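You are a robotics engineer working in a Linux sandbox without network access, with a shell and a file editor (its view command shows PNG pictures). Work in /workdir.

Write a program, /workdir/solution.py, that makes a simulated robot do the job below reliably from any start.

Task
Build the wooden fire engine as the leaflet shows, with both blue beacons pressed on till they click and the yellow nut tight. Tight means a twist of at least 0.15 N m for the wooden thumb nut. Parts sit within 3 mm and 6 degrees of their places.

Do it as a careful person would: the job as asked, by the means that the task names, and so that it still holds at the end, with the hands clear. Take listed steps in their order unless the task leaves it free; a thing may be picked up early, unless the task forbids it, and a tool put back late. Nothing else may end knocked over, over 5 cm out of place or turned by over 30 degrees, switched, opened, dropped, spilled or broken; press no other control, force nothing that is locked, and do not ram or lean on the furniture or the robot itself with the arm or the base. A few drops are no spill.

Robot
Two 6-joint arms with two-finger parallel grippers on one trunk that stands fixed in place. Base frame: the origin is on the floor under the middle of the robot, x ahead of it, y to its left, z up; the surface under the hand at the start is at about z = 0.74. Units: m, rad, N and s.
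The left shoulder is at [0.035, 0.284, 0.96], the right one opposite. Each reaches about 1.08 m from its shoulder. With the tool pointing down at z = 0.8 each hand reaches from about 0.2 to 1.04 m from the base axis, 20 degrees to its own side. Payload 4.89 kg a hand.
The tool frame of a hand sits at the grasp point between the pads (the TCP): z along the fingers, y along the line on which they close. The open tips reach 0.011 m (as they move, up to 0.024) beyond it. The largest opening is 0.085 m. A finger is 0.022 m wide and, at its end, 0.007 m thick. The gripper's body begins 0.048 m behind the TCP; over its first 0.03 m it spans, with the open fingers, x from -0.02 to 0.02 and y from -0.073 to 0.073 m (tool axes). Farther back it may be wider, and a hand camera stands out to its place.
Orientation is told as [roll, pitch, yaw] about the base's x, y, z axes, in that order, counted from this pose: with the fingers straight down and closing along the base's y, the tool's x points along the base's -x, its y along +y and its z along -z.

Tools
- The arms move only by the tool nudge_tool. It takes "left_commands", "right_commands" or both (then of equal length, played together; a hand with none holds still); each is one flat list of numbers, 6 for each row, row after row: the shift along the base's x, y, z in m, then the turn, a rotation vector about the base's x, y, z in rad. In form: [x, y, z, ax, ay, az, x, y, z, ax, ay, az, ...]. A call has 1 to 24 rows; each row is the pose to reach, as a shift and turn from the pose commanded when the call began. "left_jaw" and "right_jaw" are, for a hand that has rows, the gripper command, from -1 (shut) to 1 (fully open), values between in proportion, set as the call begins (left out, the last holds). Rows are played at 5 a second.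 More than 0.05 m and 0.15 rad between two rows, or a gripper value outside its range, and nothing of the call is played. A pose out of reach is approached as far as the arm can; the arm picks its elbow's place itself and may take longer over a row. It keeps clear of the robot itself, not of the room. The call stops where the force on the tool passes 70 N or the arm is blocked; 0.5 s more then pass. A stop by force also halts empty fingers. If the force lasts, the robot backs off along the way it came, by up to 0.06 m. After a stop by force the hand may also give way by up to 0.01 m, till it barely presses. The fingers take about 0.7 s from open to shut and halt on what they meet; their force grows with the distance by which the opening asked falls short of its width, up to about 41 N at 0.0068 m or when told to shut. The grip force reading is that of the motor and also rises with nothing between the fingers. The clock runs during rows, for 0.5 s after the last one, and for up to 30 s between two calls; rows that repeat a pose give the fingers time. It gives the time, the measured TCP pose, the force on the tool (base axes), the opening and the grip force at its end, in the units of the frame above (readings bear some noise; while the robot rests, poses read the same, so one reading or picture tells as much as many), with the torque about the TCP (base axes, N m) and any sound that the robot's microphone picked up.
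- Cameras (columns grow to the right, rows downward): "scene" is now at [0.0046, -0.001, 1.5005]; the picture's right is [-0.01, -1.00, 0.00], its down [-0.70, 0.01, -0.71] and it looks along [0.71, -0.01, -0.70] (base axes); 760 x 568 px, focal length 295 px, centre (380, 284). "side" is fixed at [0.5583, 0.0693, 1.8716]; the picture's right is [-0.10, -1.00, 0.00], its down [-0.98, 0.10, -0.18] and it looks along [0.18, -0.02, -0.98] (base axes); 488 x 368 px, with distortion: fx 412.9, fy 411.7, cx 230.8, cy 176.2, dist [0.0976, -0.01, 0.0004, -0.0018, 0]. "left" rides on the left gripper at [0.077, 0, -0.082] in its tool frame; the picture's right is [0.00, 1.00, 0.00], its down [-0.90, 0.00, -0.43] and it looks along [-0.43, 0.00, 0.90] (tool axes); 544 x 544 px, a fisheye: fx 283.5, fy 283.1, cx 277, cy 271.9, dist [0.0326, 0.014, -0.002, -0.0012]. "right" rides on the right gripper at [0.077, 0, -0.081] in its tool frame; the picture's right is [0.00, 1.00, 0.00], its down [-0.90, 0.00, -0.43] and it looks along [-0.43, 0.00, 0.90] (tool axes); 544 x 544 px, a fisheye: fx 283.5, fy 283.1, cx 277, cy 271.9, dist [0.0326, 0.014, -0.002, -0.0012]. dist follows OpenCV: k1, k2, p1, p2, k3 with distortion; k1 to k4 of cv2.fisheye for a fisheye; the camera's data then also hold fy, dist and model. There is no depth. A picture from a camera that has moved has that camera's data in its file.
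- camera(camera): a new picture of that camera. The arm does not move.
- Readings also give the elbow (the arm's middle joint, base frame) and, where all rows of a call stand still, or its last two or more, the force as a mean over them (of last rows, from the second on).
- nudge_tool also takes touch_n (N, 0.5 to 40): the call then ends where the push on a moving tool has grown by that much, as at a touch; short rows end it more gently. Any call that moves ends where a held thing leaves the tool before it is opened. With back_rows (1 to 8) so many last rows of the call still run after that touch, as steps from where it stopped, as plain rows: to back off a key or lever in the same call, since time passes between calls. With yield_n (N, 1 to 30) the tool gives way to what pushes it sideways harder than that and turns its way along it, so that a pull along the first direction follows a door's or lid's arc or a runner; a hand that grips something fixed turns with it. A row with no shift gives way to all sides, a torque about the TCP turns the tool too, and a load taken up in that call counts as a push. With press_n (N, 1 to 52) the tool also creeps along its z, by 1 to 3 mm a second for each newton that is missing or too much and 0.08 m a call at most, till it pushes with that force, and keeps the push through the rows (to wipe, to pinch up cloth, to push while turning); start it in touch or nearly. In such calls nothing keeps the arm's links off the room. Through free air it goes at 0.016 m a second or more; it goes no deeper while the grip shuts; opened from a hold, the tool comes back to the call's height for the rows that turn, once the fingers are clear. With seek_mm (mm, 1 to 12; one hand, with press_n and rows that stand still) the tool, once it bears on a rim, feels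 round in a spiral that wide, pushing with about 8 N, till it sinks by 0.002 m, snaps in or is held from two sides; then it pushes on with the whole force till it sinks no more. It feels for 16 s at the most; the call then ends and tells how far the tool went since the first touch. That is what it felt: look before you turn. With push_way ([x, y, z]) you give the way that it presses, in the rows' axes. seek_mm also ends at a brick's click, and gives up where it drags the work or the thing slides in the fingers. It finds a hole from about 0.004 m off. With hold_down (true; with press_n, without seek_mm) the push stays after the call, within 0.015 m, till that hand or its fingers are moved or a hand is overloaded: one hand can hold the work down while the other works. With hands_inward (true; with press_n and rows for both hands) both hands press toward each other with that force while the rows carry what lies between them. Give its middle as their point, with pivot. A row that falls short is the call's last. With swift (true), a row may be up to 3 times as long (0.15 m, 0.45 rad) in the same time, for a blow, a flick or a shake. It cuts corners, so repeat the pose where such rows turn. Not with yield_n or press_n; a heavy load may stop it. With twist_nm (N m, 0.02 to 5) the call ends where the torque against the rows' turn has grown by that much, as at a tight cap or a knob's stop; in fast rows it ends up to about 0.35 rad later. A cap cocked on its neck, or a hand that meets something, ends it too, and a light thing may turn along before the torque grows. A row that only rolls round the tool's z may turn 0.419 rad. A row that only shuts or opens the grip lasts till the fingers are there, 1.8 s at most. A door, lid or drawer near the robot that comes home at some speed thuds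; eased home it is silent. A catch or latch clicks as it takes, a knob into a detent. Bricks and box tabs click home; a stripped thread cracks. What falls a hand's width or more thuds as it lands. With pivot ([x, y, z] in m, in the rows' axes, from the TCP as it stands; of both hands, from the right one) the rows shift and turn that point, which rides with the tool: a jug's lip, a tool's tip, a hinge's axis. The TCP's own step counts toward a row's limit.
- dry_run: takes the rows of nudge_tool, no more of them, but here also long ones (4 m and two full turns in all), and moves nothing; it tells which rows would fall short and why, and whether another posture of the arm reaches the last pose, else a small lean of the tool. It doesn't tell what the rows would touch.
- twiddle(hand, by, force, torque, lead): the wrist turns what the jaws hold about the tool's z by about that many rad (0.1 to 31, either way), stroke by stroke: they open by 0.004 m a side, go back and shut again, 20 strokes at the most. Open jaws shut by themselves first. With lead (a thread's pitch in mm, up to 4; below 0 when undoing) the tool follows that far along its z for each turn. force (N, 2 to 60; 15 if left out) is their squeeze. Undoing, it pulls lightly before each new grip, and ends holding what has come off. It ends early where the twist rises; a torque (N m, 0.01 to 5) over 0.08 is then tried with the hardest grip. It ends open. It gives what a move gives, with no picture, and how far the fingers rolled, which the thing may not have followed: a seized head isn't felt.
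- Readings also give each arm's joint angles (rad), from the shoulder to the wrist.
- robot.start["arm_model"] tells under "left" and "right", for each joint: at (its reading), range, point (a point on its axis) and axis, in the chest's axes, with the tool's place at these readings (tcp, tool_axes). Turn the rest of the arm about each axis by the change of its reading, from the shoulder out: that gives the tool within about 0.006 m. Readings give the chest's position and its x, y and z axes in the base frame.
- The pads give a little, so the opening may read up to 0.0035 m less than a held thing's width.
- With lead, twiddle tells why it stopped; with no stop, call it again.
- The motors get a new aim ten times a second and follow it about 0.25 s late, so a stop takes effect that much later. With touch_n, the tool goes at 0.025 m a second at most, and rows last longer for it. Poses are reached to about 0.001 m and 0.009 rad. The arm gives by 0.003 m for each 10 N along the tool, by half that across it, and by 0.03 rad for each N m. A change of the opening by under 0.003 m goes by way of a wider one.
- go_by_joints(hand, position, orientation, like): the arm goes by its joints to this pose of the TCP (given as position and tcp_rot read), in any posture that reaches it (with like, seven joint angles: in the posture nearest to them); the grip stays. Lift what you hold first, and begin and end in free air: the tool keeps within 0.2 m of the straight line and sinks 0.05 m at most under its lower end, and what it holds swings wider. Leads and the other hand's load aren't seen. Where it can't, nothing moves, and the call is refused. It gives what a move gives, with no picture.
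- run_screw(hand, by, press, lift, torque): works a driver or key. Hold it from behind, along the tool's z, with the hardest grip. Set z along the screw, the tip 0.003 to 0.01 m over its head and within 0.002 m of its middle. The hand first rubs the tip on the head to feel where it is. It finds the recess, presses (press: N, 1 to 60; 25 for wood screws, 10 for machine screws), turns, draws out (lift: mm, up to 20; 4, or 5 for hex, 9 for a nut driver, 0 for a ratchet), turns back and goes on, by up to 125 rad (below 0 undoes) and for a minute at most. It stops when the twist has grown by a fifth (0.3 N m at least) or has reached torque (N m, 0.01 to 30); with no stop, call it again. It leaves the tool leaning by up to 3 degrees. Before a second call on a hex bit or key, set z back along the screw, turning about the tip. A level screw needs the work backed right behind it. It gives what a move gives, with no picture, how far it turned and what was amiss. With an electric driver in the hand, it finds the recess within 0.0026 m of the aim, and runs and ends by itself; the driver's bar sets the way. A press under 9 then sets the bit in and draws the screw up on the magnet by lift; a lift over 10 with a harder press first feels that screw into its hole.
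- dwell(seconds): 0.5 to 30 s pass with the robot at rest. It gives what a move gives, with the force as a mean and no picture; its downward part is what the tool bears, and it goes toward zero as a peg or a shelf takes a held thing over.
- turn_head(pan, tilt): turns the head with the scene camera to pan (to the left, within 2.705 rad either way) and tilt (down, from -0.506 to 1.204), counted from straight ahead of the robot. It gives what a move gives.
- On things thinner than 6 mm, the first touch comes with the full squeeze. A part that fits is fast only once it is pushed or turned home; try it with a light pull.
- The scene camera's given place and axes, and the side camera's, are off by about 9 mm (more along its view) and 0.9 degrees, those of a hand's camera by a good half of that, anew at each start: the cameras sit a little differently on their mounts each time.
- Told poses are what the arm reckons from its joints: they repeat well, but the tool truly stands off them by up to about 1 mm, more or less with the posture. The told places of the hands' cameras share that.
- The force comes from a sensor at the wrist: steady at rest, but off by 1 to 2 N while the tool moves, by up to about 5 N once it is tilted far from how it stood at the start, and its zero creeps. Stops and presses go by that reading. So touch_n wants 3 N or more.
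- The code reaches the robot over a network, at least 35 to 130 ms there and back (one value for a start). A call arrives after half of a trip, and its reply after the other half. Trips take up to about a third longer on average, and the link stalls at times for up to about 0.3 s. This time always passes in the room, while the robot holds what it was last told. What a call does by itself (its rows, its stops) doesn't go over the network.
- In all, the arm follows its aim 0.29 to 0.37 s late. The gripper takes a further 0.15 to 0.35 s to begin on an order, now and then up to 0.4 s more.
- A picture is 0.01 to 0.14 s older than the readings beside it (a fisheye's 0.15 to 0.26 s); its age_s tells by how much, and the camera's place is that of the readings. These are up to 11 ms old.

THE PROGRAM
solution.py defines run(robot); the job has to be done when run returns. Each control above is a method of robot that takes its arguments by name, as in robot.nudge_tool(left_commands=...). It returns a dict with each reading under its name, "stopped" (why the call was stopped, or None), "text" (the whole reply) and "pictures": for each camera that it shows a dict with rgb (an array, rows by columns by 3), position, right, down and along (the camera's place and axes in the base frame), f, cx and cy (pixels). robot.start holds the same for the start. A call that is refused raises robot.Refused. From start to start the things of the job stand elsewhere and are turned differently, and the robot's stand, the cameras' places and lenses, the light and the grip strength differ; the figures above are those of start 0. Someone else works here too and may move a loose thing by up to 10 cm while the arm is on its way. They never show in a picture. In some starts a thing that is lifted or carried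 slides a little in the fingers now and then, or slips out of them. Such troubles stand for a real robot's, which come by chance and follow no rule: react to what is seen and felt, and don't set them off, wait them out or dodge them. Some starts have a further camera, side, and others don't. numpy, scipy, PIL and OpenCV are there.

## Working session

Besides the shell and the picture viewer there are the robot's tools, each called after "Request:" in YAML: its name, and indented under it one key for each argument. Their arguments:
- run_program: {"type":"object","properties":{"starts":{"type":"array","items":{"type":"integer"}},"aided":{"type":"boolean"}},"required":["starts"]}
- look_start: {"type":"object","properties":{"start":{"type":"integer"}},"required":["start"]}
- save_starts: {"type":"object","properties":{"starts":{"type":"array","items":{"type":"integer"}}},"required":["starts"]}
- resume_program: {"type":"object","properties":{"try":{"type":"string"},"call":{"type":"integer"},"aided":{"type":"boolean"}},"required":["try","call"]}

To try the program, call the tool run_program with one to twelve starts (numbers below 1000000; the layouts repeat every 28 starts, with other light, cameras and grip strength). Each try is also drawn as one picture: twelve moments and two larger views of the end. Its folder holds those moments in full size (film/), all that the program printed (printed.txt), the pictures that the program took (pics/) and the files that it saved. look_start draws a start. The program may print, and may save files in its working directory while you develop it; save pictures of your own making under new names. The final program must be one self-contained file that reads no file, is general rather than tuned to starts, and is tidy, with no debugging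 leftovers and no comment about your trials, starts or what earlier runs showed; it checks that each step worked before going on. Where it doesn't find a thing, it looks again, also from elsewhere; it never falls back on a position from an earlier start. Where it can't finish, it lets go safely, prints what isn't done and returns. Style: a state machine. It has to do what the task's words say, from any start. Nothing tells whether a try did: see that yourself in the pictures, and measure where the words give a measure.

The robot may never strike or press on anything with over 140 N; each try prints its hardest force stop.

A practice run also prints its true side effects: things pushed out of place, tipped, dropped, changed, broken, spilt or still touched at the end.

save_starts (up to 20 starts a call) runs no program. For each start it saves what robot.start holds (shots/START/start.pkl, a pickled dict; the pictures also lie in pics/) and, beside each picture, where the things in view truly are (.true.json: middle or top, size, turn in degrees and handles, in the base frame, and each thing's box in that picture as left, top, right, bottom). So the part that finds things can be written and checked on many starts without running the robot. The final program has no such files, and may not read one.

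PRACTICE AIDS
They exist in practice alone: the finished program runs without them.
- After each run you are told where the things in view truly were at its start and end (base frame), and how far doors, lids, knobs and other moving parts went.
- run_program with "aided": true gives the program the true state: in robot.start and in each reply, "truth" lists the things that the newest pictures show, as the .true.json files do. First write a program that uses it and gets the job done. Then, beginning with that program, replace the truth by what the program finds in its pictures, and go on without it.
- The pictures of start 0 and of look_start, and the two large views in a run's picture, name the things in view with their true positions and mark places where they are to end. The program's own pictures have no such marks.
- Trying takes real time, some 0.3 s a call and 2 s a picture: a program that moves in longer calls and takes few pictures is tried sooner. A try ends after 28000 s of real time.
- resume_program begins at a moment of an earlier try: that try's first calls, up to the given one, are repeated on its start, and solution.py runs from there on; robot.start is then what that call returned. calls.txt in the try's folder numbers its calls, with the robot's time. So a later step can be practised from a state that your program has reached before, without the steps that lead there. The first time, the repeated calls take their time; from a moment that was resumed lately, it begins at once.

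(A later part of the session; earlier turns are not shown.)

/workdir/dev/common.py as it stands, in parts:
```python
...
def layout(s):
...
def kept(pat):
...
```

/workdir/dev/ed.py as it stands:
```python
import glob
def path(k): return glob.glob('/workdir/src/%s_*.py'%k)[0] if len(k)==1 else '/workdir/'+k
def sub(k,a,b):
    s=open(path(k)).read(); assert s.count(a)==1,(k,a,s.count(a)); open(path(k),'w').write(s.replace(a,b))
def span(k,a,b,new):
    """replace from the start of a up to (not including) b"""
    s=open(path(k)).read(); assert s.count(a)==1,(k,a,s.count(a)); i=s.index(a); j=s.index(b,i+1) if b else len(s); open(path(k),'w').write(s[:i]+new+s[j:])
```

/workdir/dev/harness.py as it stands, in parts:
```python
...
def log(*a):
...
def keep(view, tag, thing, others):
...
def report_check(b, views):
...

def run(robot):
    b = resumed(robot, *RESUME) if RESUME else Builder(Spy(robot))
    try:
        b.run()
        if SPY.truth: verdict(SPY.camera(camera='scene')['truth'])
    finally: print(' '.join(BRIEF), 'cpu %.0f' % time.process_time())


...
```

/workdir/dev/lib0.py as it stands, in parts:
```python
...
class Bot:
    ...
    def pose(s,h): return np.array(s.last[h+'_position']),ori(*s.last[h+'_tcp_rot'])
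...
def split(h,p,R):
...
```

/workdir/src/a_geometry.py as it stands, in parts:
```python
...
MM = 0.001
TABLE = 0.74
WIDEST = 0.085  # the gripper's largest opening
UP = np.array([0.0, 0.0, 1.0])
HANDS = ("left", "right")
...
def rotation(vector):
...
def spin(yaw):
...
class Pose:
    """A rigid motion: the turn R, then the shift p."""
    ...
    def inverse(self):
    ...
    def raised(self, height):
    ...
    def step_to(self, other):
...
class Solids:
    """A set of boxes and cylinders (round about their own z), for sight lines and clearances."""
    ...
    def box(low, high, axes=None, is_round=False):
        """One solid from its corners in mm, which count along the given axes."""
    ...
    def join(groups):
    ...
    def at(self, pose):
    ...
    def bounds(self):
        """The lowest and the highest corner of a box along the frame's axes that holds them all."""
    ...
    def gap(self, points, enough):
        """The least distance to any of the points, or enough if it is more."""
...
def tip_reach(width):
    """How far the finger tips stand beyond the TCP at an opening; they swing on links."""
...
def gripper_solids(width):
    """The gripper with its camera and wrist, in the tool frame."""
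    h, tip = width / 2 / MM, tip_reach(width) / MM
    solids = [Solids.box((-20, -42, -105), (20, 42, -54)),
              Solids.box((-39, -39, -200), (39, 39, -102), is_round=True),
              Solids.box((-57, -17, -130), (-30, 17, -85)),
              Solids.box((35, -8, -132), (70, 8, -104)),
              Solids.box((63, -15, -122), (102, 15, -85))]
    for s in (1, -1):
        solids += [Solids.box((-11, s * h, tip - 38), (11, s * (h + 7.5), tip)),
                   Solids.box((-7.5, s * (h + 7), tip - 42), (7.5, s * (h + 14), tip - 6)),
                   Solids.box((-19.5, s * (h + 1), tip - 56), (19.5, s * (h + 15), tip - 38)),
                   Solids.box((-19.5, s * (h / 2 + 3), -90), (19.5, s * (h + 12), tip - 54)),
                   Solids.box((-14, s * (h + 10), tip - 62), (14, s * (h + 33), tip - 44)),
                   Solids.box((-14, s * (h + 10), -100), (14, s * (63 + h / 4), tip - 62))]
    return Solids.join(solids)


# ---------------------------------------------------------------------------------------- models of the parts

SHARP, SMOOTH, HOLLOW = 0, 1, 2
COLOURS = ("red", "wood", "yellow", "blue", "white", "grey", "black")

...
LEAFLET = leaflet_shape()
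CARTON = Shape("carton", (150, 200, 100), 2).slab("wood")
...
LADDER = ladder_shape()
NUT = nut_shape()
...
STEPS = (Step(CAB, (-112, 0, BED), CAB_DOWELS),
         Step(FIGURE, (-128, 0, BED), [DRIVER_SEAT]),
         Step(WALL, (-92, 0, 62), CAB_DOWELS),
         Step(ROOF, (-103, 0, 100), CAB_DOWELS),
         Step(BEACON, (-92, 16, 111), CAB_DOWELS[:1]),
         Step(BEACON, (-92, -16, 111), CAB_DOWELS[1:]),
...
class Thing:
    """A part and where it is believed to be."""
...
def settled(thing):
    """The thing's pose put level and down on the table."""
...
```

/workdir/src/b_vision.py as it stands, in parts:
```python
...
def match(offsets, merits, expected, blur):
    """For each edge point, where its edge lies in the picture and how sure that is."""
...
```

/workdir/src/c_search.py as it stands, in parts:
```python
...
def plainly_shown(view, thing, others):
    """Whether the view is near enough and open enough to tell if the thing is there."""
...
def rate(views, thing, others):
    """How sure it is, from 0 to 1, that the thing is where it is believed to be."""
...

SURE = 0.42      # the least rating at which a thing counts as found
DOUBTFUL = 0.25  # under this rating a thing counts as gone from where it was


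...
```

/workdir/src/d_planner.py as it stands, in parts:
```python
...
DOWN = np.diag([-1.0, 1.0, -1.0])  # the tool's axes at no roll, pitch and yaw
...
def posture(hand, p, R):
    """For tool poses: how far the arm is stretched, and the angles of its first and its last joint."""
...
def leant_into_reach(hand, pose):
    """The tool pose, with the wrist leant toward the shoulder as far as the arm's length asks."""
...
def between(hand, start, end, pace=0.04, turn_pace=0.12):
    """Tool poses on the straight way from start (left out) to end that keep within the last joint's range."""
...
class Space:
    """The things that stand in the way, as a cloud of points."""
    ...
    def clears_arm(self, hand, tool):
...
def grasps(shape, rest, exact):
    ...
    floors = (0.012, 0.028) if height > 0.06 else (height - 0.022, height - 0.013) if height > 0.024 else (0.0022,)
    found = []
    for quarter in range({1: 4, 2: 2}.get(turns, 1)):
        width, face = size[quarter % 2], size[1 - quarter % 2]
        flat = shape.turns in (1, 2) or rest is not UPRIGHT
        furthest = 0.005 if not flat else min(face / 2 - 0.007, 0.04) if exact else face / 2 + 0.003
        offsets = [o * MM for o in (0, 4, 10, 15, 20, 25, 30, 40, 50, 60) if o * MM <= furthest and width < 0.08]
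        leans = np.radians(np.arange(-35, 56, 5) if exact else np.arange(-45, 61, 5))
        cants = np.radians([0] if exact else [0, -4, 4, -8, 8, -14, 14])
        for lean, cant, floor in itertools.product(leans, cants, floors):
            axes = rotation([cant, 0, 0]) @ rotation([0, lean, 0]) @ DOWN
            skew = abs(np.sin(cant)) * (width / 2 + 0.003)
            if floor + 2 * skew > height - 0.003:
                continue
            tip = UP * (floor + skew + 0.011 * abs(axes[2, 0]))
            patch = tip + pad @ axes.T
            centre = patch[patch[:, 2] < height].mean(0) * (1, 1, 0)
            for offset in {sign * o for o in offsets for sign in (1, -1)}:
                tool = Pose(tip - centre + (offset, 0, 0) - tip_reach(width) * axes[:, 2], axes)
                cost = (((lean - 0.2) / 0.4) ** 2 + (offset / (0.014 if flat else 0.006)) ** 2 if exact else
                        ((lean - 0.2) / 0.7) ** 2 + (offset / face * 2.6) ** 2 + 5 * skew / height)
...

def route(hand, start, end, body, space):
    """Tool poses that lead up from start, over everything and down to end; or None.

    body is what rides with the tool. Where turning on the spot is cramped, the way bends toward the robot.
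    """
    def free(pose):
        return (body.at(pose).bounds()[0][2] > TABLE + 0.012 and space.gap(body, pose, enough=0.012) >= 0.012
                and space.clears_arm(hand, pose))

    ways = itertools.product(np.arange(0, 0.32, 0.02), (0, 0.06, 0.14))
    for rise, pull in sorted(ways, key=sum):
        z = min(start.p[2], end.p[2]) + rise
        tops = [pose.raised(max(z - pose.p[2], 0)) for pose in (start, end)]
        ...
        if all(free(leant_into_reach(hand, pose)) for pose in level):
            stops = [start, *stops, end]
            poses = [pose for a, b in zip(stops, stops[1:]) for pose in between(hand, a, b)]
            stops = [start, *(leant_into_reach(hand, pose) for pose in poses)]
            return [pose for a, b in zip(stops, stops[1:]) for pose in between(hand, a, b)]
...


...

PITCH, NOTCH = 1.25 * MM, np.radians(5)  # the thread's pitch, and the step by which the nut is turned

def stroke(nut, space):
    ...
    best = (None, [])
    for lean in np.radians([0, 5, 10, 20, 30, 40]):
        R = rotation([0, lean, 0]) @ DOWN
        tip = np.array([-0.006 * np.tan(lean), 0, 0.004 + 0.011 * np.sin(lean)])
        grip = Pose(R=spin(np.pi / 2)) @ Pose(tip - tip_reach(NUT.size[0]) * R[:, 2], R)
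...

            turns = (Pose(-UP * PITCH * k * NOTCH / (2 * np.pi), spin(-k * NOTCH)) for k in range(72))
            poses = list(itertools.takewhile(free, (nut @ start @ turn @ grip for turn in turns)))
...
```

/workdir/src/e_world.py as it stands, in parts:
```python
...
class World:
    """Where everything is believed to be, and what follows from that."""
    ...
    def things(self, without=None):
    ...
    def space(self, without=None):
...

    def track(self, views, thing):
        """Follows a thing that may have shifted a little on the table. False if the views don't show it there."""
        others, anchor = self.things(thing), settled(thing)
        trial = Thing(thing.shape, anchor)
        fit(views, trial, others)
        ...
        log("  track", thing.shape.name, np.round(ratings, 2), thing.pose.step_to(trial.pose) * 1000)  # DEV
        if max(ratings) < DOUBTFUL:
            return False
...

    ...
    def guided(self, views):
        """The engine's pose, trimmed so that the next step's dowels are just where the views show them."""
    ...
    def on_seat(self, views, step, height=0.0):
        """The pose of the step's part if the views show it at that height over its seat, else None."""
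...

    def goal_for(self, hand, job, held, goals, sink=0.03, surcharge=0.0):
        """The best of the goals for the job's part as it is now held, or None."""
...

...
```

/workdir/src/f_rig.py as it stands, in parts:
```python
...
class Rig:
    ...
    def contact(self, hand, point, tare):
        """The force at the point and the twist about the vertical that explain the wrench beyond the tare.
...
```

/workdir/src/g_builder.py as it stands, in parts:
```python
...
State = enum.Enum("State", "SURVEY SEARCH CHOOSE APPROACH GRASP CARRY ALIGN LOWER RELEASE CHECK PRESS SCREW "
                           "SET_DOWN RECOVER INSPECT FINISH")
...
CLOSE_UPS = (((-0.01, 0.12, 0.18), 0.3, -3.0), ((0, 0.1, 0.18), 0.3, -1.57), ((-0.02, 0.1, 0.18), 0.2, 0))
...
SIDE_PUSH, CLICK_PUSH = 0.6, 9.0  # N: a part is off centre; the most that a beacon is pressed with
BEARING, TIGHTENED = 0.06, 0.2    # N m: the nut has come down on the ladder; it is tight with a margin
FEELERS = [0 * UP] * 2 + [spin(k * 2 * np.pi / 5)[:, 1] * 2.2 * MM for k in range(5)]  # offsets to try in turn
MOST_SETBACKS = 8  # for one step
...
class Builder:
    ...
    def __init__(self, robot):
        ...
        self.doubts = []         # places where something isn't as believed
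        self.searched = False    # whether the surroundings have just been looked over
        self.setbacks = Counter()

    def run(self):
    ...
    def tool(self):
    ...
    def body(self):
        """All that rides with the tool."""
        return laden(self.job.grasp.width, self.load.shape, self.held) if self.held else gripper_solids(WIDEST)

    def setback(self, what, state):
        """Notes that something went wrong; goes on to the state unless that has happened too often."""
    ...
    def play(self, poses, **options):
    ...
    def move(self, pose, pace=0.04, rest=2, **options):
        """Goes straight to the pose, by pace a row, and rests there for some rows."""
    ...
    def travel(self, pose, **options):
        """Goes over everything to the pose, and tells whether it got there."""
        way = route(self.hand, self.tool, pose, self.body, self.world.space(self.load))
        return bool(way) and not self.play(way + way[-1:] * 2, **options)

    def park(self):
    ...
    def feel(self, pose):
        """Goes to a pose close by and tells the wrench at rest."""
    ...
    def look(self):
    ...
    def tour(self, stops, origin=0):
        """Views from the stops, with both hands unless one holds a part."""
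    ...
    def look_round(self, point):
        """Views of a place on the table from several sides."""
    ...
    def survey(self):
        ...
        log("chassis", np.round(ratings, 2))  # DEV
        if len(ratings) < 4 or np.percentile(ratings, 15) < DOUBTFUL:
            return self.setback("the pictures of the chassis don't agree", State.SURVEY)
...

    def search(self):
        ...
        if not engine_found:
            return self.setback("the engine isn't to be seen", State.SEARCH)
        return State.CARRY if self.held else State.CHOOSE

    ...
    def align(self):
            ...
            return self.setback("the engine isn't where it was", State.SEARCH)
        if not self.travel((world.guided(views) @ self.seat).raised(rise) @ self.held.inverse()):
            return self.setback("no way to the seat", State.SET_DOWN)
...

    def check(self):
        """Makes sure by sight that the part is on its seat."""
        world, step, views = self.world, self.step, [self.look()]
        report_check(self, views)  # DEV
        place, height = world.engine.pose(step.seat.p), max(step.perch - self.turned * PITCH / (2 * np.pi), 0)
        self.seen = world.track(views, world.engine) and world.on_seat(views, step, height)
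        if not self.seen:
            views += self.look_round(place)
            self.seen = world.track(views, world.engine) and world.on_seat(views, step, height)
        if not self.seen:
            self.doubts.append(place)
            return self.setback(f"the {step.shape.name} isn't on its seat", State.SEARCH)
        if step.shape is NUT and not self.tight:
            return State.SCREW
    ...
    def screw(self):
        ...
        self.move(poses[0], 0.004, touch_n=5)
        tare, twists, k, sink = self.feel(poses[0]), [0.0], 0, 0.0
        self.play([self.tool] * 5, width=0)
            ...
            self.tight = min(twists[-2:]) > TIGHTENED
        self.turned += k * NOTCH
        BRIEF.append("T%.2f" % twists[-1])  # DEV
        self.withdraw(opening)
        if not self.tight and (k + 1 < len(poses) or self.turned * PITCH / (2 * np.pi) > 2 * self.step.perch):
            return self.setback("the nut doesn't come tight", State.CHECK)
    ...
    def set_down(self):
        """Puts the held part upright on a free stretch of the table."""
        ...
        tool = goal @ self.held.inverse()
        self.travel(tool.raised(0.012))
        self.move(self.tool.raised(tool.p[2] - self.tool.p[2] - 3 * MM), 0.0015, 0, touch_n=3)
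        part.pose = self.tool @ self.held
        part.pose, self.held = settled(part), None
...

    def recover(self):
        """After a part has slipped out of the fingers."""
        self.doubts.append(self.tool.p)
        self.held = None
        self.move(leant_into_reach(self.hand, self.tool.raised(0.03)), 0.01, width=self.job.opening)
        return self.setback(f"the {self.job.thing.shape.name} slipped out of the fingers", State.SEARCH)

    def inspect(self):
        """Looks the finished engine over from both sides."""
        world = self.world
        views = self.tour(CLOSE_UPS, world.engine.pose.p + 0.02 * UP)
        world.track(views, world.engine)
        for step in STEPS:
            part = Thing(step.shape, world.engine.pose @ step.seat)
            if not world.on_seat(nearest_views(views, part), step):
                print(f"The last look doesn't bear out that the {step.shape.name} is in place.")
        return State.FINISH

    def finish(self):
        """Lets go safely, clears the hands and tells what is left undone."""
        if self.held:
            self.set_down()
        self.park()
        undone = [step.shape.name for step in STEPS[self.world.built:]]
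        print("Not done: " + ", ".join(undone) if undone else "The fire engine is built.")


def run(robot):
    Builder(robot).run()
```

```bash
cd /workdir; for r in 112 113 116 118 124; do echo "--- $r"; grep -E "notch|== SCREW" runs/020_start$r/log.txt | tail -12 | sed -E 's/ +/ /g' | tr '\n' ';'; echo; done; grep -B3 -A6 "70 N\|passed\|blocked" runs/020_start119/log.txt | cut -c1-260 | head -40
```

```text
--- 112
 notch 24 [-4.11 0.51 4.86] -0.001; notch 48 [2.7 0.07 3.74] 0.003; notch 60 [-0.63 -0.19 5.82] 0.010;== SCREW step 13 cpu 137; notch 4 [ 0.07 -0.19 -0.21] -0.030; notch 5 [ 0.04 -0.22 0.13] 0.070; notch 6 [ 0.12 -0.16 2.04] 0.060; notch 7 [-0.19 -0.13 2.13] -0.070; notch 8 [0.15 0.02 2.27] 0.120; notch 9 [-0.29 -0.51 3.52] 0.190; notch 10 [-0.45 -0.11 3.36] 0.200; notch 11 [-0.47 -0.01 3.54] 0.321;
--- 113
 notch 48 [ 0.15 -0.02 2.25] 0.009; notch 60 [ 0.74 -0.04 3.25] 0.030;== SCREW step 13 cpu 117; notch 10 [0.19 0.04 0.19] -0.070; notch 11 [-0.02 0.13 -0.21] 0.010; notch 12 [-0.31 0.16 -0.83] 0.060; notch 13 [0.2 0.05 1.79] 0.070; notch 14 [-0.46 0.27 2.81] 0.120; notch 15 [-0.75 -0.01 3.01] 0.130; notch 16 [-0.27 0.98 3.68] 0.180; notch 17 [-0.3 -0.26 2.97] 0.281; notch 18 [-0.49 -0.37 3.06] 0.331;
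--- 116
== SCREW step 13 cpu 132; notch 12 [ 0.16 -0.17 -0.13] 0.025;== SCREW step 13 cpu 132; notch 12 [-2.81 0.38 3.62] 0.041;== SCREW step 13 cpu 133; notch 1 [ 0.14 -0.11 -0.32] 0.057; notch 2 [-0.01 -0.13 -0.63] 0.085; notch 3 [0.65 0.29 1.85] 0.135; notch 4 [ 0.69 -0.19 3.6 ] 0.175; notch 5 [-1.5 0.29 2.58] 0.176; notch 6 [-0.43 -0.53 3.13] 0.382; notch 7 [ 0.93 -0.66 2.52] 0.446;
--- 118
 notch 24 [-0.41 -1.7 0.26] -0.010; notch 48 [-0.16 -1.07 -1.47] 0.010; notch 60 [ 0.08 -0.57 0.05] -0.010;== SCREW step 13 cpu 128; notch 13 [ 0.65 -0.14 -0.66] -0.010; notch 14 [ 0.1 0.2 -0.44] 0.070; notch 15 [-3.15 -1. 3.69] 0.051; notch 16 [2.46 0.25 1.99] 0.089; notch 17 [-3.07 -0.1 3.92] 0.132; notch 18 [-0.65 0.12 3.5 ] 0.180; notch 19 [0.18 0.02 2.93] 0.200; notch 20 [-3.57 -0.08 3.48] 0.209;
--- 124
== SCREW step 13 cpu 105; notch 24 [-2.37 0.9 0.74] 0.011; notch 48 [-0.12 0.03 0.51] 0.010; notch 60 [ 0.02 -0.06 -0.57] -0.050;== SCREW step 13 cpu 105; notch 4 [-0.18 0.18 0.07] -0.020; notch 5 [ 0.67 -0.18 0.1 ] 0.101; notch 6 [-0.26 0.07 4.37] 0.070; notch 7 [0.17 0.15 1.98] 0.120; notch 8 [-0.08 -0.21 3.45] 0.120; notch 9 [ 0.14 -0.02 3.33] 0.220; notch 10 [-0.22 0.38 2.9 ] 0.270;
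#888 1722.7 l rows3  [0.8662, 0.0245, 0.9026] [0.0, 0.175, 1.569] M [0.16, -0.24, -0.87] T [-0.02, 0.07, -0.01] w 0.056 37.9  
SETBACK the cab wall won't go on
== SET_DOWN step 3 cpu 180
#889 1726.7 l rows15  [0.6603, 0.2227, 0.803] [0.005, 0.171, 1.576] M [-1.17, 0.19, 8.21] T [0.09, 0.07, -0.01] w 0.0 1.3 stopped in row 15 (left hand): the force on the tool passed its limit at 70 {'heard': 'thud', 'stops so far': '1, the hardest at 70 N'}
== RECOVER step 3 cpu 180
#890 1728.8 l rows6 {'left_jaw': 0.694} [0.6605, 0.2229, 0.8335] [0.002, 0.171, 1.576] M [0.13, -0.58, -0.32] T [0.07, 0.08, -0.01] w 0.0719 0.0  {'stops so far': '1, the hardest at 70 N'}
SETBACK the cab wall slipped out of the fingers
== FINISH step 3 cpu 180
#891 1733.3 l rows18  [0.5001, 0.4995, 1.0805] [0.002, 0.002, 0.0] M [-0.52, -0.11, 0.18] T [0.0, 0.0, 0.0] w 0.0719 0.0  {'stops so far': '1, the hardest at 70 N'}
#892 camera scene
```

```bash
cd /workdir; cat > dev/tr.py <<'E'
import glob,re,sys,numpy as np
from collections import defaultdict
R=defaultdict(list)
for f in glob.glob('/workdir/runs/%s_*/log.txt'%sys.argv[1]):
    st=''
    for l in open(f):
        if l.startswith('== '): st=l.split()[1]
        m=re.match(r'  track (.*?) \[(.*?)\]',l)
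        if m: R[st,'engine' if 'engine' in m[1] or 'chassis' in m[1] else m[1]].append(max(map(float,m[2].split())))
for k in sorted(R): print(k,len(R[k]),np.sort(R[k])[:9],np.median(R[k]))
E
python dev/tr.py 020; tail -qn1 runs/020_start{112,113,116,118,124}/calls.txt | cut -c1-100; tail -qn1 runs/020_start{112,113,116,118,124}/printed.txt | rev | cut -c1-60 | rev
```

```text
('ALIGN', 'engine') 171 [0.07 0.43 0.43 0.44 0.44 0.44 0.44 0.44 0.45] 0.79
('APPROACH', 'beacon') 47 [0.71 0.75 0.76 0.76 0.76 0.77 0.77 0.78 0.78] 0.8
('APPROACH', 'cab block') 14 [0.83 0.84 0.86 0.87 0.87 0.88 0.89 0.89 0.89] 0.89
('APPROACH', 'cab roof') 10 [0.78 0.85 0.86 0.87 0.87 0.89 0.89 0.91 0.91] 0.88
('APPROACH', 'cab wall') 27 [0.54 0.83 0.83 0.83 0.83 0.84 0.84 0.84 0.85] 0.86
('APPROACH', 'deck board') 14 [0.86 0.87 0.88 0.89 0.9  0.91 0.91 0.91 0.91] 0.91
('APPROACH', 'engine') 50 [0.29 0.63 0.69 0.69 0.7  0.71 0.73 0.74 0.74] 0.815
('APPROACH', 'firefighter') 32 [0.56 0.62 0.68 0.7  0.73 0.74 0.74 0.74 0.75] 0.77
('APPROACH', 'hose reel') 15 [0.7  0.79 0.79 0.82 0.82 0.82 0.83 0.84 0.84] 0.84
('APPROACH', 'ladder') 35 [0.75 0.76 0.77 0.77 0.78 0.8  0.8  0.81 0.81] 0.83
('APPROACH', 'ladder rest') 20 [0.04 0.06 0.09 0.3  0.32 0.34 0.35 0.43 0.62] 0.65
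('APPROACH', 'locker') 10 [0.73 0.82 0.82 0.84 0.85 0.86 0.86 0.88 0.89] 0.855
('APPROACH', 'nut') 15 [0.49 0.75 0.77 0.78 0.78 0.8  0.8  0.81 0.81] 0.81
('APPROACH', 'turntable ring') 11 [0.74 0.8  0.83 0.84 0.84 0.85 0.85 0.86 0.87] 0.85
('APPROACH', 'water tank') 18 [0.82 0.83 0.83 0.84 0.84 0.85 0.85 0.89 0.89] 0.895
('CHECK', 'engine') 190 [0.01 0.05 0.29 0.35 0.36 0.36 0.37 0.39 0.39] 0.74
('INSPECT', 'engine') 5 [0.09 0.71 0.73 0.75 0.76] 0.73
('SEARCH', 'beacon') 3 [0.82 0.85 0.9 ] 0.85
('SEARCH', 'cab roof') 1 [0.79] 0.79
('SEARCH', 'cab wall') 3 [0.8  0.85 0.87] 0.85
('SEARCH', 'deck board') 2 [0.91 0.93] 0.92
('SEARCH', 'engine') 35 [0.03 0.06 0.45 0.72 0.74 0.79 0.81 0.82 0.82] 0.83
('SEARCH', 'firefighter') 22 [0.78 0.78 0.8  0.8  0.8  0.8  0.8  0.8  0.81] 0.815
('SEARCH', 'hose reel') 21 [0.83 0.83 0.83 0.84 0.85 0.85 0.86 0.86 0.86] 0.87
('SEARCH', 'ladder') 30 [0.84 0.85 0.85 0.85 0.85 0.85 0.85 0.85 0.86] 0.88
('SEARCH', 'ladder rest') 5 [0.08 0.65 0.81 0.85 0.87] 0.81
('SEARCH', 'locker') 2 [0.87 0.88] 0.875
('SEARCH', 'nut') 23 [0.71 0.72 0.74 0.74 0.75 0.75 0.76 0.77 0.8 ] 0.81
('SEARCH', 'turntable ring') 19 [0.01 0.85 0.86 0.86 0.86 0.86 0.86 0.86 0.86] 0.86
('SEARCH', 'water tank') 4 [0.   0.88 0.88 0.91] 0.88
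672 1588.8 s camera
694 1670.2 s camera
944 2217.0 s camera
700 1682.0 s camera
649 1526.0 s camerabash: rev: command not found
bash: rev: command not found
```

```bash
cd /workdir/dev; export OMP_NUM_THREADS=1; python - <<'E'
from ed import *
sub('e','''    def track(self, views, thing):
        """Follows a thing that may have shifted a little on the table. False if the views don't show it there."""
        others, anchor = self.things(thing), settled(thing)
''','''    def track(self, views, thing, screens=()):
        """Follows a thing that may have shifted a little on the table. False if the views don't show it there.

        screens: further things that may hide some of it.
        """
        others, anchor = [*self.things(thing), *screens], settled(thing)
''')
E
cat > t.py <<'E'
exec(open('/workdir/dev/common.py').read())
from collections import defaultdict
R=defaultdict(list)
for f,v,t,o in kept('020_*/views/*'):
    tag=f.split('_')[-2]
    if '119' in f.split('/')[0] or tag=='entry': continue
    eng=o[0]; n=int(eng.shape.name.split()[2])
    w=World(); w.built=n; w.engine=eng; w.fixtures=[x for x in o if x.shape in (LEAFLET,CARTON)]; w.loose=[x for x in o[1:] if x not in w.fixtures and x.pose.p[2]<.76]
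    if tag=='hover': w.track([v],t); R[tag,t.shape.name].append(rate([v],t,o))
    elif tag=='lookout': w.track([v],eng); R[tag,n].append(rate([v],eng,w.things(eng)))
    elif n!=12: w.track([v],eng,[t]); R[tag,n].append(rate([v],eng,w.things(eng)+[t]))
for k in sorted(R): print(k,np.sort(R[k])[:8])
E
python t.py
```

```text
('built', 0) [0.83 0.87 0.87 0.89 0.89 0.89 0.9  0.9 ]
('built', 1) [0.83 0.83 0.83 0.86 0.87 0.87 0.88 0.88]
('built', 2) [0.84 0.85 0.86 0.86 0.87 0.88 0.89 0.89]
('built', 3) [0.84 0.87 0.87 0.88 0.89 0.89 0.89 0.89]
('built', 4) [0.74 0.75 0.78 0.79 0.79 0.79 0.83 0.83]
('built', 5) [0.82 0.83 0.83 0.84 0.85 0.85 0.87 0.87]
('built', 6) [0.83 0.85 0.85 0.86 0.87 0.89 0.89 0.9 ]
('built', 7) [0.86 0.87 0.88 0.89 0.89 0.89 0.89 0.9 ]
('built', 8) [0.81 0.85 0.86 0.88 0.88 0.88 0.9  0.9 ]
('built', 9) [0.82 0.85 0.86 0.86 0.87 0.87 0.87 0.88]
('built', 10) [0.77 0.83 0.86 0.86 0.87 0.87]
('built', 11) [0.83 0.84 0.85 0.85 0.87]
('built', 13) [0.74 0.76 0.77 0.78 0.79]
('built', 14) [0.62 0.69 0.73 0.76 0.78]
('hover', 'beacon') [0.7  0.75 0.76 0.76 0.76 0.77 0.77 0.78]
('hover', 'cab block') [0.83 0.84 0.86 0.87 0.87 0.88 0.89 0.89]
('hover', 'cab roof') [0.78 0.85 0.87 0.87 0.89 0.89 0.91 0.91]
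('hover', 'cab wall') [0.83 0.86 0.87 0.87 0.88 0.89 0.9  0.9 ]
('hover', 'deck board') [0.86 0.88 0.89 0.9  0.91 0.91 0.91 0.92]
('hover', 'firefighter') [0.68 0.69 0.73 0.74 0.74 0.75 0.75 0.75]
('hover', 'hose reel') [0.82 0.84 0.84 0.85 0.87]
('hover', 'ladder') [0.79 0.8  0.83 0.84 0.85 0.85]
('hover', 'ladder rest') [0.08 0.75 0.77 0.83 0.85 0.86 0.87 0.87]
('hover', 'locker') [0.82 0.82 0.85 0.86 0.86 0.88 0.89 0.9 ]
('hover', 'nut') [0.49 0.77 0.78 0.82 0.83]
('hover', 'turntable ring') [0.74 0.8  0.83 0.84 0.84 0.86 0.9 ]
('hover', 'water tank') [0.89 0.89 0.9  0.9  0.9  0.91 0.91 0.91]
('lookout', 0) [0.86 0.87 0.87 0.88 0.89 0.89 0.89 0.89]
('lookout', 1) [0.76 0.84 0.85 0.86 0.86 0.87 0.87 0.88]
('lookout', 2) [0.85 0.87 0.87 0.87 0.88 0.88 0.89 0.9 ]
('lookout', 3) [0.85 0.86 0.86 0.89 0.89 0.9  0.9  0.91]
('lookout', 4) [0.74 0.74 0.75 0.76 0.78 0.8  0.83 0.85]
('lookout', 5) [0.83 0.85 0.85 0.88 0.88 0.89 0.9  0.9 ]
('lookout', 6) [0.78 0.84 0.84 0.85 0.86 0.87 0.88 0.89]
('lookout', 7) [0.84 0.87 0.87 0.87 0.88 0.88 0.88 0.89]
('lookout', 8) [0.81 0.83 0.83 0.83 0.85 0.86 0.87 0.87]
('lookout', 9) [0.75 0.79 0.83 0.83 0.84 0.85 0.85 0.86]
('lookout', 10) [0.67 0.79 0.83 0.83 0.84 0.86]
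('lookout', 11) [0.76 0.77 0.8  0.81 0.83]
('lookout', 12) [0.06 0.68 0.78 0.79 0.84 0.84]
('lookout', 13) [0.69 0.72 0.74 0.75 0.75]
('lookout', 14) [0.69 0.69 0.7  0.72 0.74]
```

```bash
cd /workdir/dev; export OMP_NUM_THREADS=1; grep -h "^chassis" ../runs/020*/log.txt | cut -c1-150 | head -12; python - <<'E'
from ed import *
sub('e','max(ratings) < DOUBTFUL','max(ratings) < SURE')
sub('a','''    return Solids.join(solids)


# ------''','''    return Solids.join(solids)


EMPTY_HAND = Solids.join([gripper_solids(WIDEST), Solids.box((-20, -50, -55), (20, 50, 25))])  # at any opening


# ------''')
sub('g','if self.held else gripper_solids(WIDEST)','if self.held else EMPTY_HAND')
sub('d','''def route(hand, start, end, body, space):
    """Tool poses that lead up from start, over everything and down to end; or None.

    body is what rides with the tool. Where turning on the spot is cramped, the way bends toward the robot.
    """
    def free(pose):
        return (body.at(pose).bounds()[0][2] > TABLE + 0.012 and''','''def route(hand, start, end, body, space, headroom):
    """Tool poses that lead up from start, over everything and down to end; or None.

    body is what rides with the tool; it keeps the headroom over the table. Where turning on the spot is cramped,
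    the way bends toward the robot.
    """
    def free(pose):
        return (body.at(pose).bounds()[0][2] > TABLE + headroom and''')
sub('d','''            stops = [start, *stops, end]
            poses = [pose for a, b in zip(stops, stops[1:]) for pose in between(hand, a, b)]
''','''            poses = [pose for a, b in zip([start, *stops], stops) for pose in between(hand, a, b)]
            poses += between(hand, stops[-1], end, 0.02)
''')
sub('g','''        way = route(self.hand, self.tool, pose, self.body, self.world.space(self.load))
''','''        headroom = 0.012 if self.held else 0.145  # a load is kept low; the empty hand clears whatever may have moved
        way = route(self.hand, self.tool, pose, self.body, self.world.space(self.load), headroom)
''')
sub('g','''        if not self.travel((world.guided(views) @ self.seat).raised(rise) @ self.held.inverse()):''','''        if not self.travel((world.guided(views) @ self.seat).raised(rise) @ self.held.inverse(), touch_n=6):''')
sub('g','''        self.travel(tool.raised(0.012))
        self.move(self.tool.raised(tool.p[2] - self.tool.p[2] - 3 * MM), 0.0015, 0, touch_n=3)
''','''        if self.travel(tool.raised(part.shape.size[2] + 0.012)):
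            self.move(tool.raised(8 * MM), 0.005, 0, touch_n=5)
        self.move(self.tool.raised(tool.p[2] - self.tool.p[2] - 3 * MM), 0.0015, 0, touch_n=3)
''')
# nut
sub('d','NOTCH = 1.25 * MM, np.radians(5)','NOTCH = 1.25 * MM, np.radians(3)')
sub('d','np.radians([0, 5, 10, 20, 30, 40])','np.radians([0, 5, 10, -10, 20, -20, 30, -30, 40])')
sub('d','0.004 + 0.011 * np.sin(lean)','0.004 + 0.011 * abs(np.sin(lean))')
sub('d','for k in range(72))','for k in range(120))')
sub('g','''BEARING, TIGHTENED = 0.06, 0.2    # N m: the nut has come down on the ladder; it is tight with a margin
''','''BEARING, TIGHTENED = 0.06, 0.16   # N m: the nut has come down on the ladder; it is tight
PROOF = 0.12                      # N m: by how much a run of the noisy readings has to exceed that in all
''')
span('g','''        tare, twists, k, sink =''','''        self.turned += k''','''        tare, twists, k, sink, excess = self.feel(poses[0]), [0.0], 0, 0.0, 0.0
        self.play([self.tool] * 5, width=0)
        while k + 2 < len(poses) and not self.tight and sum(twist > BEARING for twist in twists) < 16:
            notches = [k + 1] if max(twists[-3:]) > BEARING else range(k + 2, len(poses), 2)[:24]
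            if self.play([poses[notch].raised(-sink) for notch in notches], twist_nm=BEARING + 0.02):
                twists.append(BEARING + 0.02)
            k = min(notches, key=lambda notch: np.linalg.norm(self.tool.step_to(poses[notch])[3:]))
            self.feel(poses[k].raised(-sink))
            push, twist = self.rig.contact(hand, axis + 0.01 * UP, tare)
            log("  notch", k, push, "%.3f" % twist)  # DEV
            twists.append(twist)
            sink += MM * (twist > BEARING and push[2] < 3)  # a light press keeps the engine from turning along
            excess = max(excess + twist - TIGHTENED, 0)
            self.tight = excess > PROOF
''')
sub('g','(k + 1 < len(poses) or self.turned','(k + 2 < len(poses) or self.turned')
E
sed -n 1,200p plan.py
```

```text
chassis [0.88 0.84 0.87 0.86 0.89 0.88 0.89 0.88 0.86 0.88]
chassis [0.9  0.89 0.87 0.84 0.85 0.87 0.86 0.85 0.88 0.89]
chassis [0.89 0.89 0.89 0.84 0.87 0.86 0.88 0.87 0.84 0.88]
chassis [0.9  0.88 0.83 0.85 0.89 0.84 0.87 0.86 0.88 0.89]
chassis [0.86 0.87 0.86 0.8  0.84 0.82 0.86 0.86 0.88 0.88]
chassis [0.9  0.88 0.89 0.84 0.86 0.87 0.9  0.86 0.86 0.87]
chassis [0.87 0.86 0.79 0.85 0.82 0.85 0.86 0.88 0.83 0.85 0.86]
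chassis [0.89 0.9  0.86 0.85 0.88 0.87 0.9  0.88 0.9  0.89]
chassis [0.88 0.84 0.79 0.83 0.87 0.85 0.88 0.81 0.81 0.85]
chassis [0.9  0.9  0.9  0.85 0.88 0.87 0.89 0.86 0.86 0.88]
chassis [0.89 0.9  0.88 0.87 0.86 0.89 0.88 0.83 0.79 0.88]
chassis [0.89 0.8  0.87 0.85 0.85 0.86 0.87 0.84 0.87 0.88]
from common import *
for s in (map(int,sys.argv[1:]) if sys.argv[1:] else range(28)):
    w=World(); ch,w.loose,w.fixtures=layout(s); w.engine=Thing(engine_shape(0),ch.pose); out=[]; t0=time.time()
    w.table=cv2.convexHull((np.vstack([t.pose(t.shape.cloud) for t in w.loose+[ch]])[:,:2]/MM).astype(np.float32))
    n=0
    while w.built<15:
        st=STEPS[w.built]; parts=[t for t in w.loose if t.shape is st.shape]
        if not parts: w.advance(); continue
        r,seat=w.next_job(); n+=1
        if r is None or n>5: out.append(st.shape.name[-4:]+':NONE'); w.loose.remove(parts[0]); w.advance(); n=0; continue
        if not seat or r.cost>3 or n>1: out.append('%s%s:%s%d/%.1f%s'%('' if seat else '>',r.thing.shape.name[-4:],r.hand[0],lean_of(r.grasp),r.cost,'S' if r.slide.any() else ''))
        if seat: w.loose.remove(r.thing); w.advance(); n=0
        else: r.thing.pose=r.goal
    print(s,'%.0fs'%(time.time()-t0),' '.join(out),flush=True)
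```

```bash
cd /workdir/dev; export OMP_NUM_THREADS=1; python - <<'E'
from ed import *
sub('g','< DOUBTFUL:','< SURE:')
sub('c','''SURE = 0.42      # the least rating at which a thing counts as found
DOUBTFUL = 0.25  # under this rating a thing counts as gone from where it was
''','''SURE = 0.42  # the least rating at which a thing counts as found
''')
span('g','''    def check(self):''','''        if step.shape is NUT and not self.tight''','''    def check(self):
        """Makes sure by sight that the part is on its seat."""
        world, step, views = self.world, self.step, [self.look()]
        report_check(self, views)  # DEV
        place, height = world.engine.pose(step.seat.p), max(step.perch - self.turned * PITCH / (2 * np.pi), 0)
        self.seen = world.seated(views, height) or world.seated(self.look_round(place), height)
        if not self.seen:
            self.doubts.append(place)
            return self.setback(f"the {step.shape.name} isn't on its seat", State.SEARCH)
''')
sub('e','''    def goal_for(self''','''    def seated(self, views, height):
        """Follows the engine, and tells the pose of the next step's part if it is on it, else None."""
        step = STEPS[self.built]
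        if views and self.track(views, self.engine, [Thing(step.shape, self.engine.pose @ step.seat.raised(height))]):
            return self.on_seat(views, step, height)
        return None

    def goal_for(self''')
sub('g','''isn't to be seen", State.SEARCH)
        self.job,''','''isn't to be seen", State.CHECK)
        self.job,''')
span('g','''    def recover(self):''','''def run(robot)''','''    def recover(self):
        """After a part has slipped out of the fingers. Over its dowels, it may have dropped into place."""
        place, self.held = self.tool.p, None
        self.move(leant_into_reach(self.hand, self.tool.raised(0.03)), 0.01, width=self.job.opening)
        what = f"the {self.job.thing.shape.name} slipped out of the fingers"
        if self.seating and np.linalg.norm((place - self.world.engine.pose(self.step.seat.p))[:2]) < 0.05:
            return self.setback(what, State.CHECK)
        self.doubts.append(place)
        return self.setback(what, State.SEARCH)

    def inspect(self):
        """Looks the finished engine over from both sides, as far as its parts show."""
        world = self.world
        views = self.tour(CLOSE_UPS, world.engine.pose.p + 0.02 * UP)
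        world.track(views, world.engine)
        parts = [Thing(step.shape, world.engine.pose @ step.seat) for step in STEPS]
        for step, part in zip(STEPS, parts):
            good = [view for view in views if plainly_shown(view, part, [p for p in parts if p is not part])]
            log("  inspect", step.shape.name, len(good))  # DEV
            if good and not world.on_seat(good, step):
                self.amiss.append(step)
        for view in views: keep(view, "final%d" % views.index(view), world.engine, world.things())  # DEV
        return State.FINISH

    def finish(self):
        """Lets go safely, clears the hands and tells what is left undone."""
        if self.held:
            self.set_down()
        self.park()
        undone = [step.shape.name for step in (*self.amiss, *STEPS[self.world.built:])]
        print("Not in place: " + ", ".join(undone) if undone else "The fire engine is built.")


''')
sub('g','''        self.searched = False    # whether the surroundings have just been looked over
''','''        self.searched = False    # whether the surroundings have just been looked over
        self.amiss = []          # the steps that the last look doesn't bear out
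''')
E
cd ..; ./mk; cd dev; python plan.py 2; python - <<'E'
from common import *
ch,loose,fx=layout(2)
print('chassis',ch.pose.p,np.degrees(ch.pose.yaw))
for t in loose: print(t.shape.name,t.pose.p*1000,np.degrees(t.pose.yaw))
E
grep -m1 "^missing" ../runs/020_start114/log.txt | cut -c1-400
```

```text
2 27s dder:NONE
chassis [ 0.86 -0.12  0.74] -90.0
cab block [898.  98. 740.] -48.00000000000001
cab wall [737. -57. 740.] 167.0
cab roof [838. 249. 740.] 93.0
firefighter [732.  99. 740.] 45.0
firefighter [655.   3. 740.] 18.0
water tank [ 709. -181.  740.] -58.00000000000001
locker [ 978. -250.  740.] 73.0
deck board [ 882. -391.  740.] -123.00000000000001
ladder rest [653. 115. 740.] -13.0
turntable ring [ 692. -263.  740.] 94.0
ladder [ 969. -115.  740.] 114.00000000000001
hose reel [ 690. -486.  740.] -164.0
beacon [991. 211. 740.] 29.000000000000004
beacon [976.  99. 740.] 46.0
nut [795. 327. 740.] -19.0
missing [] [('engine after 0 steps', array([ 864.7 , -123.84,  740.1 ]), -90), ('leaflet', array([1037.61, -189.  ,  740.  ]), 0), ('carton', array([1189.61,  347.  ,  740.  ]), 178), ('cab block', array([898.2 ,  98.62, 739.73]), -48), ('deck board', array([ 881.45, -392.2 ,  739.93]), 57), ('water tank', array([ 707.95, -181.6 ,  739.91]), 122), ('beacon', array([976.35,  98.95, 739.89]), 0), ('
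```

```bash
cd /workdir; ls runs/020_start114 runs/020_start114/film | head -40
```

```text
runs/020_start114:
at
calls.txt
film
film.png
log.txt
pics
printed.txt
solution.py
views

runs/020_start114/film:
00_0s.png
01_41s.png
02_74s.png
03_153s.png
04_206s.png
05_295s.png
06_364s.png
07_507s.png
08_627s.png
09_860s.png
10_1007s.png
11_1096s.png
```

View /workdir/runs/020_start114/film.png

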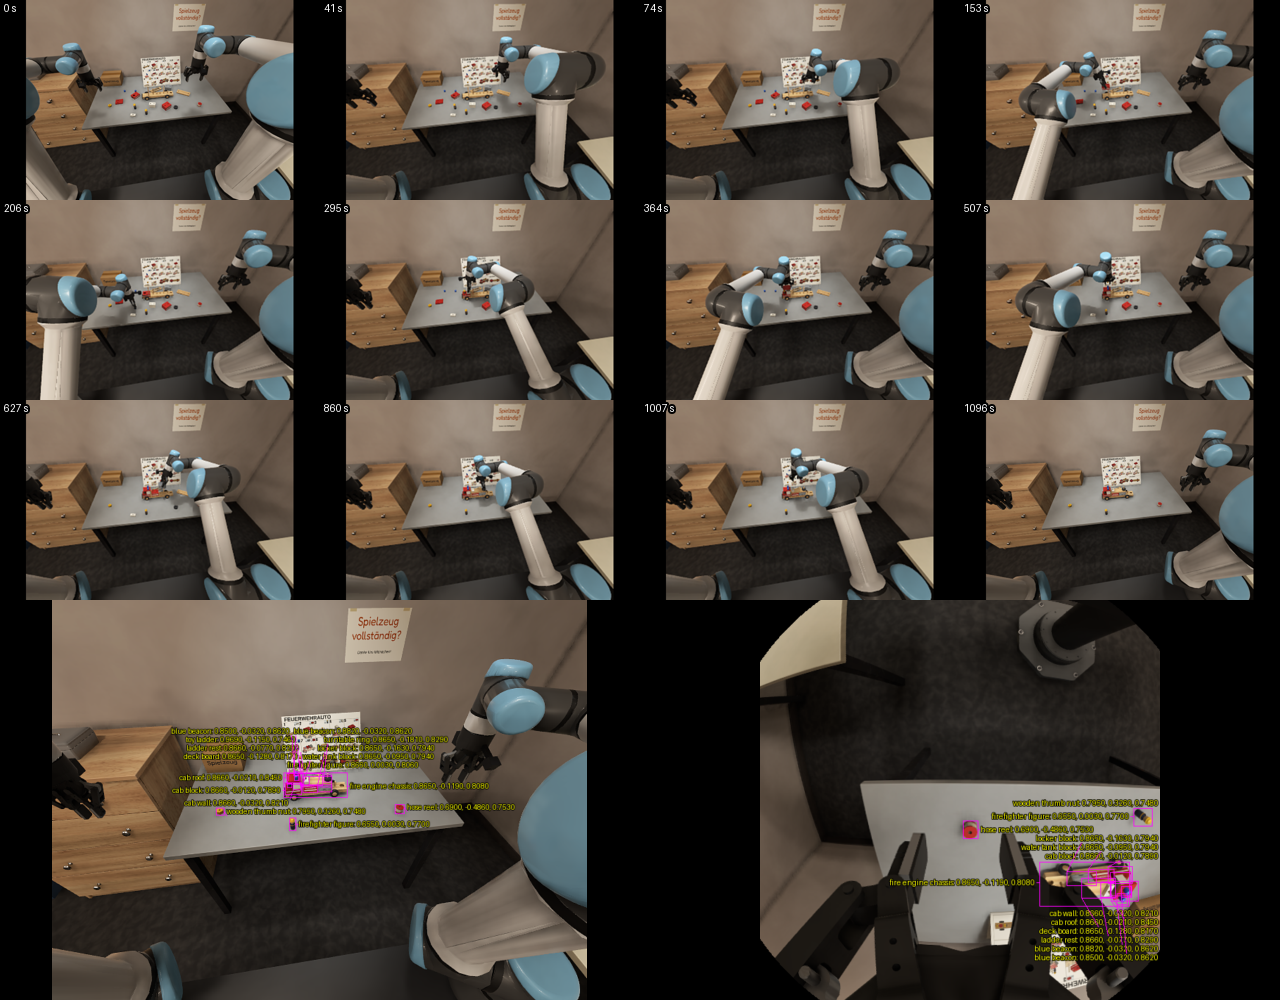

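```bash
cd /workdir/dev; export OMP_NUM_THREADS=1; cat > t.py <<'E'
from common import *
ch,loose,fx=layout(2)
fx[0].pose=Pose([1.0376,-.189,.74])
lad=[t for t in loose if t.shape is LADDER][0]
sp=Space([ch,*fx]); out=[]
width=.038;height=.012
pad = np.array(list(itertools.product(np.linspace(-0.01, 0.01, 6), [0], np.linspace(-0.037, -0.001, 19))))
for lean,cant,off,q,tw in itertools.product(range(-60,71,5),range(-16,17,2),range(-70,71,10),(0,2),(0,)):
    axes = rotation([np.radians(cant), 0, 0]) @ rotation([0, np.radians(lean), 0]) @ DOWN
    skew = abs(np.sin(np.radians(cant))) * (width / 2 + 0.003)
    tip = UP * (.0022 + skew + 0.011 * abs(axes[2, 0]))
    patch = tip + pad @ axes.T
    if not (patch[:, 2] < height).any(): continue
    centre = patch[patch[:, 2] < height].mean(0) * (1, 1, 0)
    tool = lad.pose@Pose(R=spin((q+1)*np.pi/2+np.radians(tw)))@Pose(tip - centre + (off*MM, 0, 0) - tip_reach(width) * axes[:, 2], axes)
    for h in HANDS:
        st,_,roll=posture(h,tool.p,tool.R)
        if st<.817 and abs(roll)<3.1:
            g=sp.gap(gripper_solids(width+.008),tool,enough=.02)
            if g>-.004: out.append((abs(cant),h,lean,cant,off,q,round(float(st),4),round(float(roll),2),round(g*1000,1),sp.clears_arm(h,tool), round((gripper_solids(width+.008).at(tool).bounds()[0][2]-TABLE)*1000,1)))
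out.sort()
for h in HANDS:
  for c in range(0,17,2):
    o=[x for x in out if x[0]==c and x[1]==h]
    o.sort(key=lambda x:-min(x[8],(0.817-x[6])*1000))
    print(h,c,len(o),o[:2])
E
python t.py | sed 's/np.float64//g; s/np.//g'
```

```text
left 0 0 []
left 2 0 []
left 4 0 []
left 6 0 []
left 8 0 []
left 10 0 []
left 12 0 []
left 14 0 []
left 16 0 []
right 0 153 [(0, 'right', 10, 0, 20, 0, 0.787, 2.89, (20.0), True_, (3.3)), (0, 'right', 15, 0, -10, 0, 0.7966, 2.9, (20.0), True_, (3.3))]
right 2 267 [(2, 'right', 10, -2, 20, 0, 0.7877, 2.89, (20.0), True_, (3.0)), (2, 'right', 10, 2, 10, 0, 0.7962, 2.9, (20.0), True_, (3.0))]
right 4 268 [(4, 'right', 10, -4, 20, 0, 0.7887, 2.88, (20.0), True_, (2.7)), (4, 'right', 10, 4, 10, 0, 0.7955, 2.9, (20.0), True_, (2.7))]
right 6 235 [(6, 'right', 10, -6, 20, 0, 0.7899, 2.88, (20.0), True_, (2.4)), (6, 'right', 10, 6, 10, 0, 0.7951, 2.91, (20.0), True_, (2.4))]
right 8 230 [(8, 'right', 10, -8, 20, 0, 0.7906, 2.87, (20.0), True_, (2.1)), (8, 'right', 10, 8, 10, 0, 0.7942, 2.91, (20.0), True_, (2.1))]
right 10 235 [(10, 'right', 10, -10, 20, 0, 0.7925, 2.87, (20.0), True_, (1.8)), (10, 'right', 10, 10, 10, 0, 0.7945, 2.91, (20.0), True_, (1.8))]
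right 12 236 [(12, 'right', 10, -12, 20, 0, 0.7941, 2.86, (20.0), True_, (1.5)), (12, 'right', 15, -12, 0, 0, 0.7955, 2.89, (20.0), True_, (1.5))]
right 14 243 [(14, 'right', 10, -14, 20, 0, 0.7965, 2.86, (20.0), True_, (1.2)), (14, 'right', 15, -14, 0, 0, 0.7964, 2.88, (20.0), True_, (1.2))]
right 16 237 [(16, 'right', 15, -16, 10, 0, 0.7893, 2.88, (20.0), True_, (0.9)), (16, 'right', 20, -16, -10, 0, 0.7903, 2.91, (20.0), True_, (0.9))]
```

```bash
cd /workdir/dev; export OMP_NUM_THREADS=1; sed -i 's/(0,2),(0,))/(1,3),(0,))/' t.py; python t.py | sed 's/np.float64//g; s/np.//g'
```

```text
left 0 10 [(0, 'left', 40, 0, 20, 3, 0.8159, 2.39, (2.8), True_, (3.1)), (0, 'left', 45, 0, 10, 3, 0.8166, 2.42, (3.3), True_, (3.0))]
left 2 18 [(2, 'left', 45, 2, 20, 3, 0.8121, 2.42, (2.3), True_, (2.7)), (2, 'left', 40, 2, 30, 3, 0.8122, 2.39, (-0.1), True_, (2.8))]
left 4 10 [(4, 'left', 45, 4, 20, 3, 0.8152, 2.43, (0.6), True_, (2.4)), (4, 'left', -40, -4, -30, 1, 0.8158, -0.75, (-1.7), True_, (2.5))]
left 6 3 [(6, 'left', 50, 6, 20, 3, 0.812, 2.48, (-2.8), True_, (2.0)), (6, 'left', -30, 6, -30, 1, 0.8165, -0.8, (-4.0), True_, (2.3))]
left 8 1 [(8, 'left', 50, 8, 20, 3, 0.8157, 2.49, (-2.3), True_, (1.7))]
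left 10 0 []
left 12 0 []
left 14 2 [(14, 'left', -35, 14, 0, 1, 0.8164, -0.8, (-3.8), True_, (1.0)), (14, 'left', 35, -14, 0, 3, 0.8164, 2.34, (-3.8), True_, (1.0))]
left 16 1 [(16, 'left', -30, 16, -10, 1, 0.8149, -0.82, (-0.7), True_, (0.8))]
right 0 0 []
right 2 0 []
right 4 0 []
right 6 0 []
right 8 172 [(8, 'right', -5, 8, -40, 1, 0.8106, 1.39, (6.2), True_, (2.1)), (8, 'right', 5, -8, 40, 3, 0.8106, -1.75, (6.2), True_, (2.1))]
right 10 275 [(10, 'right', 15, -10, -10, 3, 0.8037, -1.76, (15.5), True_, (1.8)), (10, 'right', 10, -10, -10, 3, 0.8039, -1.78, (16.0), True_, (1.8))]
right 12 329 [(12, 'right', -10, 12, 40, 1, 0.7981, 1.33, (20.0), True_, (1.5)), (12, 'right', 10, -12, -40, 3, 0.7981, -1.81, (20.0), True_, (1.5))]
right 14 369 [(14, 'right', -5, -14, -20, 3, 0.7934, -1.86, (18.6), True_, (1.2)), (14, 'right', 5, 14, 20, 1, 0.7934, 1.28, (18.6), True_, (1.2))]
right 16 378 [(16, 'right', -15, -16, -10, 3, 0.7904, -1.91, (16.4), True_, (0.9)), (16, 'right', -5, -16, -20, 3, 0.785, -1.86, (16.4), True_, (0.9))]
```

```bash
cd /workdir/dev; export OMP_NUM_THREADS=1; python - <<'E'
from ed import *
sub('d','[0, -4, 4, -8, 8, -14, 14]','[0, -4, 4, -7, 7, -10, 10, -15, 15]')
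sub('d','height - 0.003:','height - 0.002:')
E
(python plan.py $(seq 0 13) > p1.txt &  python plan.py $(seq 14 27) > p2.txt; wait); cat p1.txt p2.txt; cd ..; ./mk
```

```text
0 49s >wall:l39/1.1 wall:l10/0.1 >dder:r40/2.0S dder:r10/0.0
1 14s >roof:r20/0.7S roof:r35/1.8
2 15s >dder:r5/3.4 dder:r10/0.0
3 9s 
4 23s >rest:l20/0.1 rest:l10/0.2 >ring:r-20/2.6 ring:l15/0.1
5 20s >dder:r30/0.8 dder:r10/0.0
6 26s >lock:l35/1.1 lock:r40/2.9 >hter:l30/0.5 hter:r10/0.5
7 31s >nut:l10/3.3 cker:r15/0.1
8 20s tank:r40/3.3 >rest:l35/0.4 rest:l10/0.1
9 21s >dder:r25/3.3 dder:r25/0.6
10 15s lock:l5/3.2
11 78s >lock:l10/0.5 lock:r40/2.9 >roof:l-5/0.2 roof:r20/0.3 >acon:l45/2.5 acon:r10/0.3
12 13s 
13 153s >nut:l20/1.4 wall:l10/0.1 acon:l10/3.6 >oard:r25/5.7 cker:r10/0.1 >dder:l20/1.4 dder:r10/0.0
14 48s >lock:l-15/1.0 lock:l35/2.6 >wall:l-25/0.9 wall:r15/0.1 >rest:r5/1.8S rest:r10/0.1 >ring:r29/2.5 ring:r10/0.1
15 24s 
16 14s >roof:l40/2.2 roof:l10/0.2
17 38s >dder:r10/0.9S dder:r10/0.0
18 11s >rest:l10/0.1 rest:r15/0.2
19 9s 
20 22s >wall:l39/1.1 wall:r10/0.1
21 15s 
22 13s 
23 13s 
24 12s 
25 15s >lock:r39/3.5 lock:l15/0.5
26 13s 
27 28s >dder:l15/0.9S dder:l10/0.0 >nut:l39/2.2 nut:l15/0.2
```

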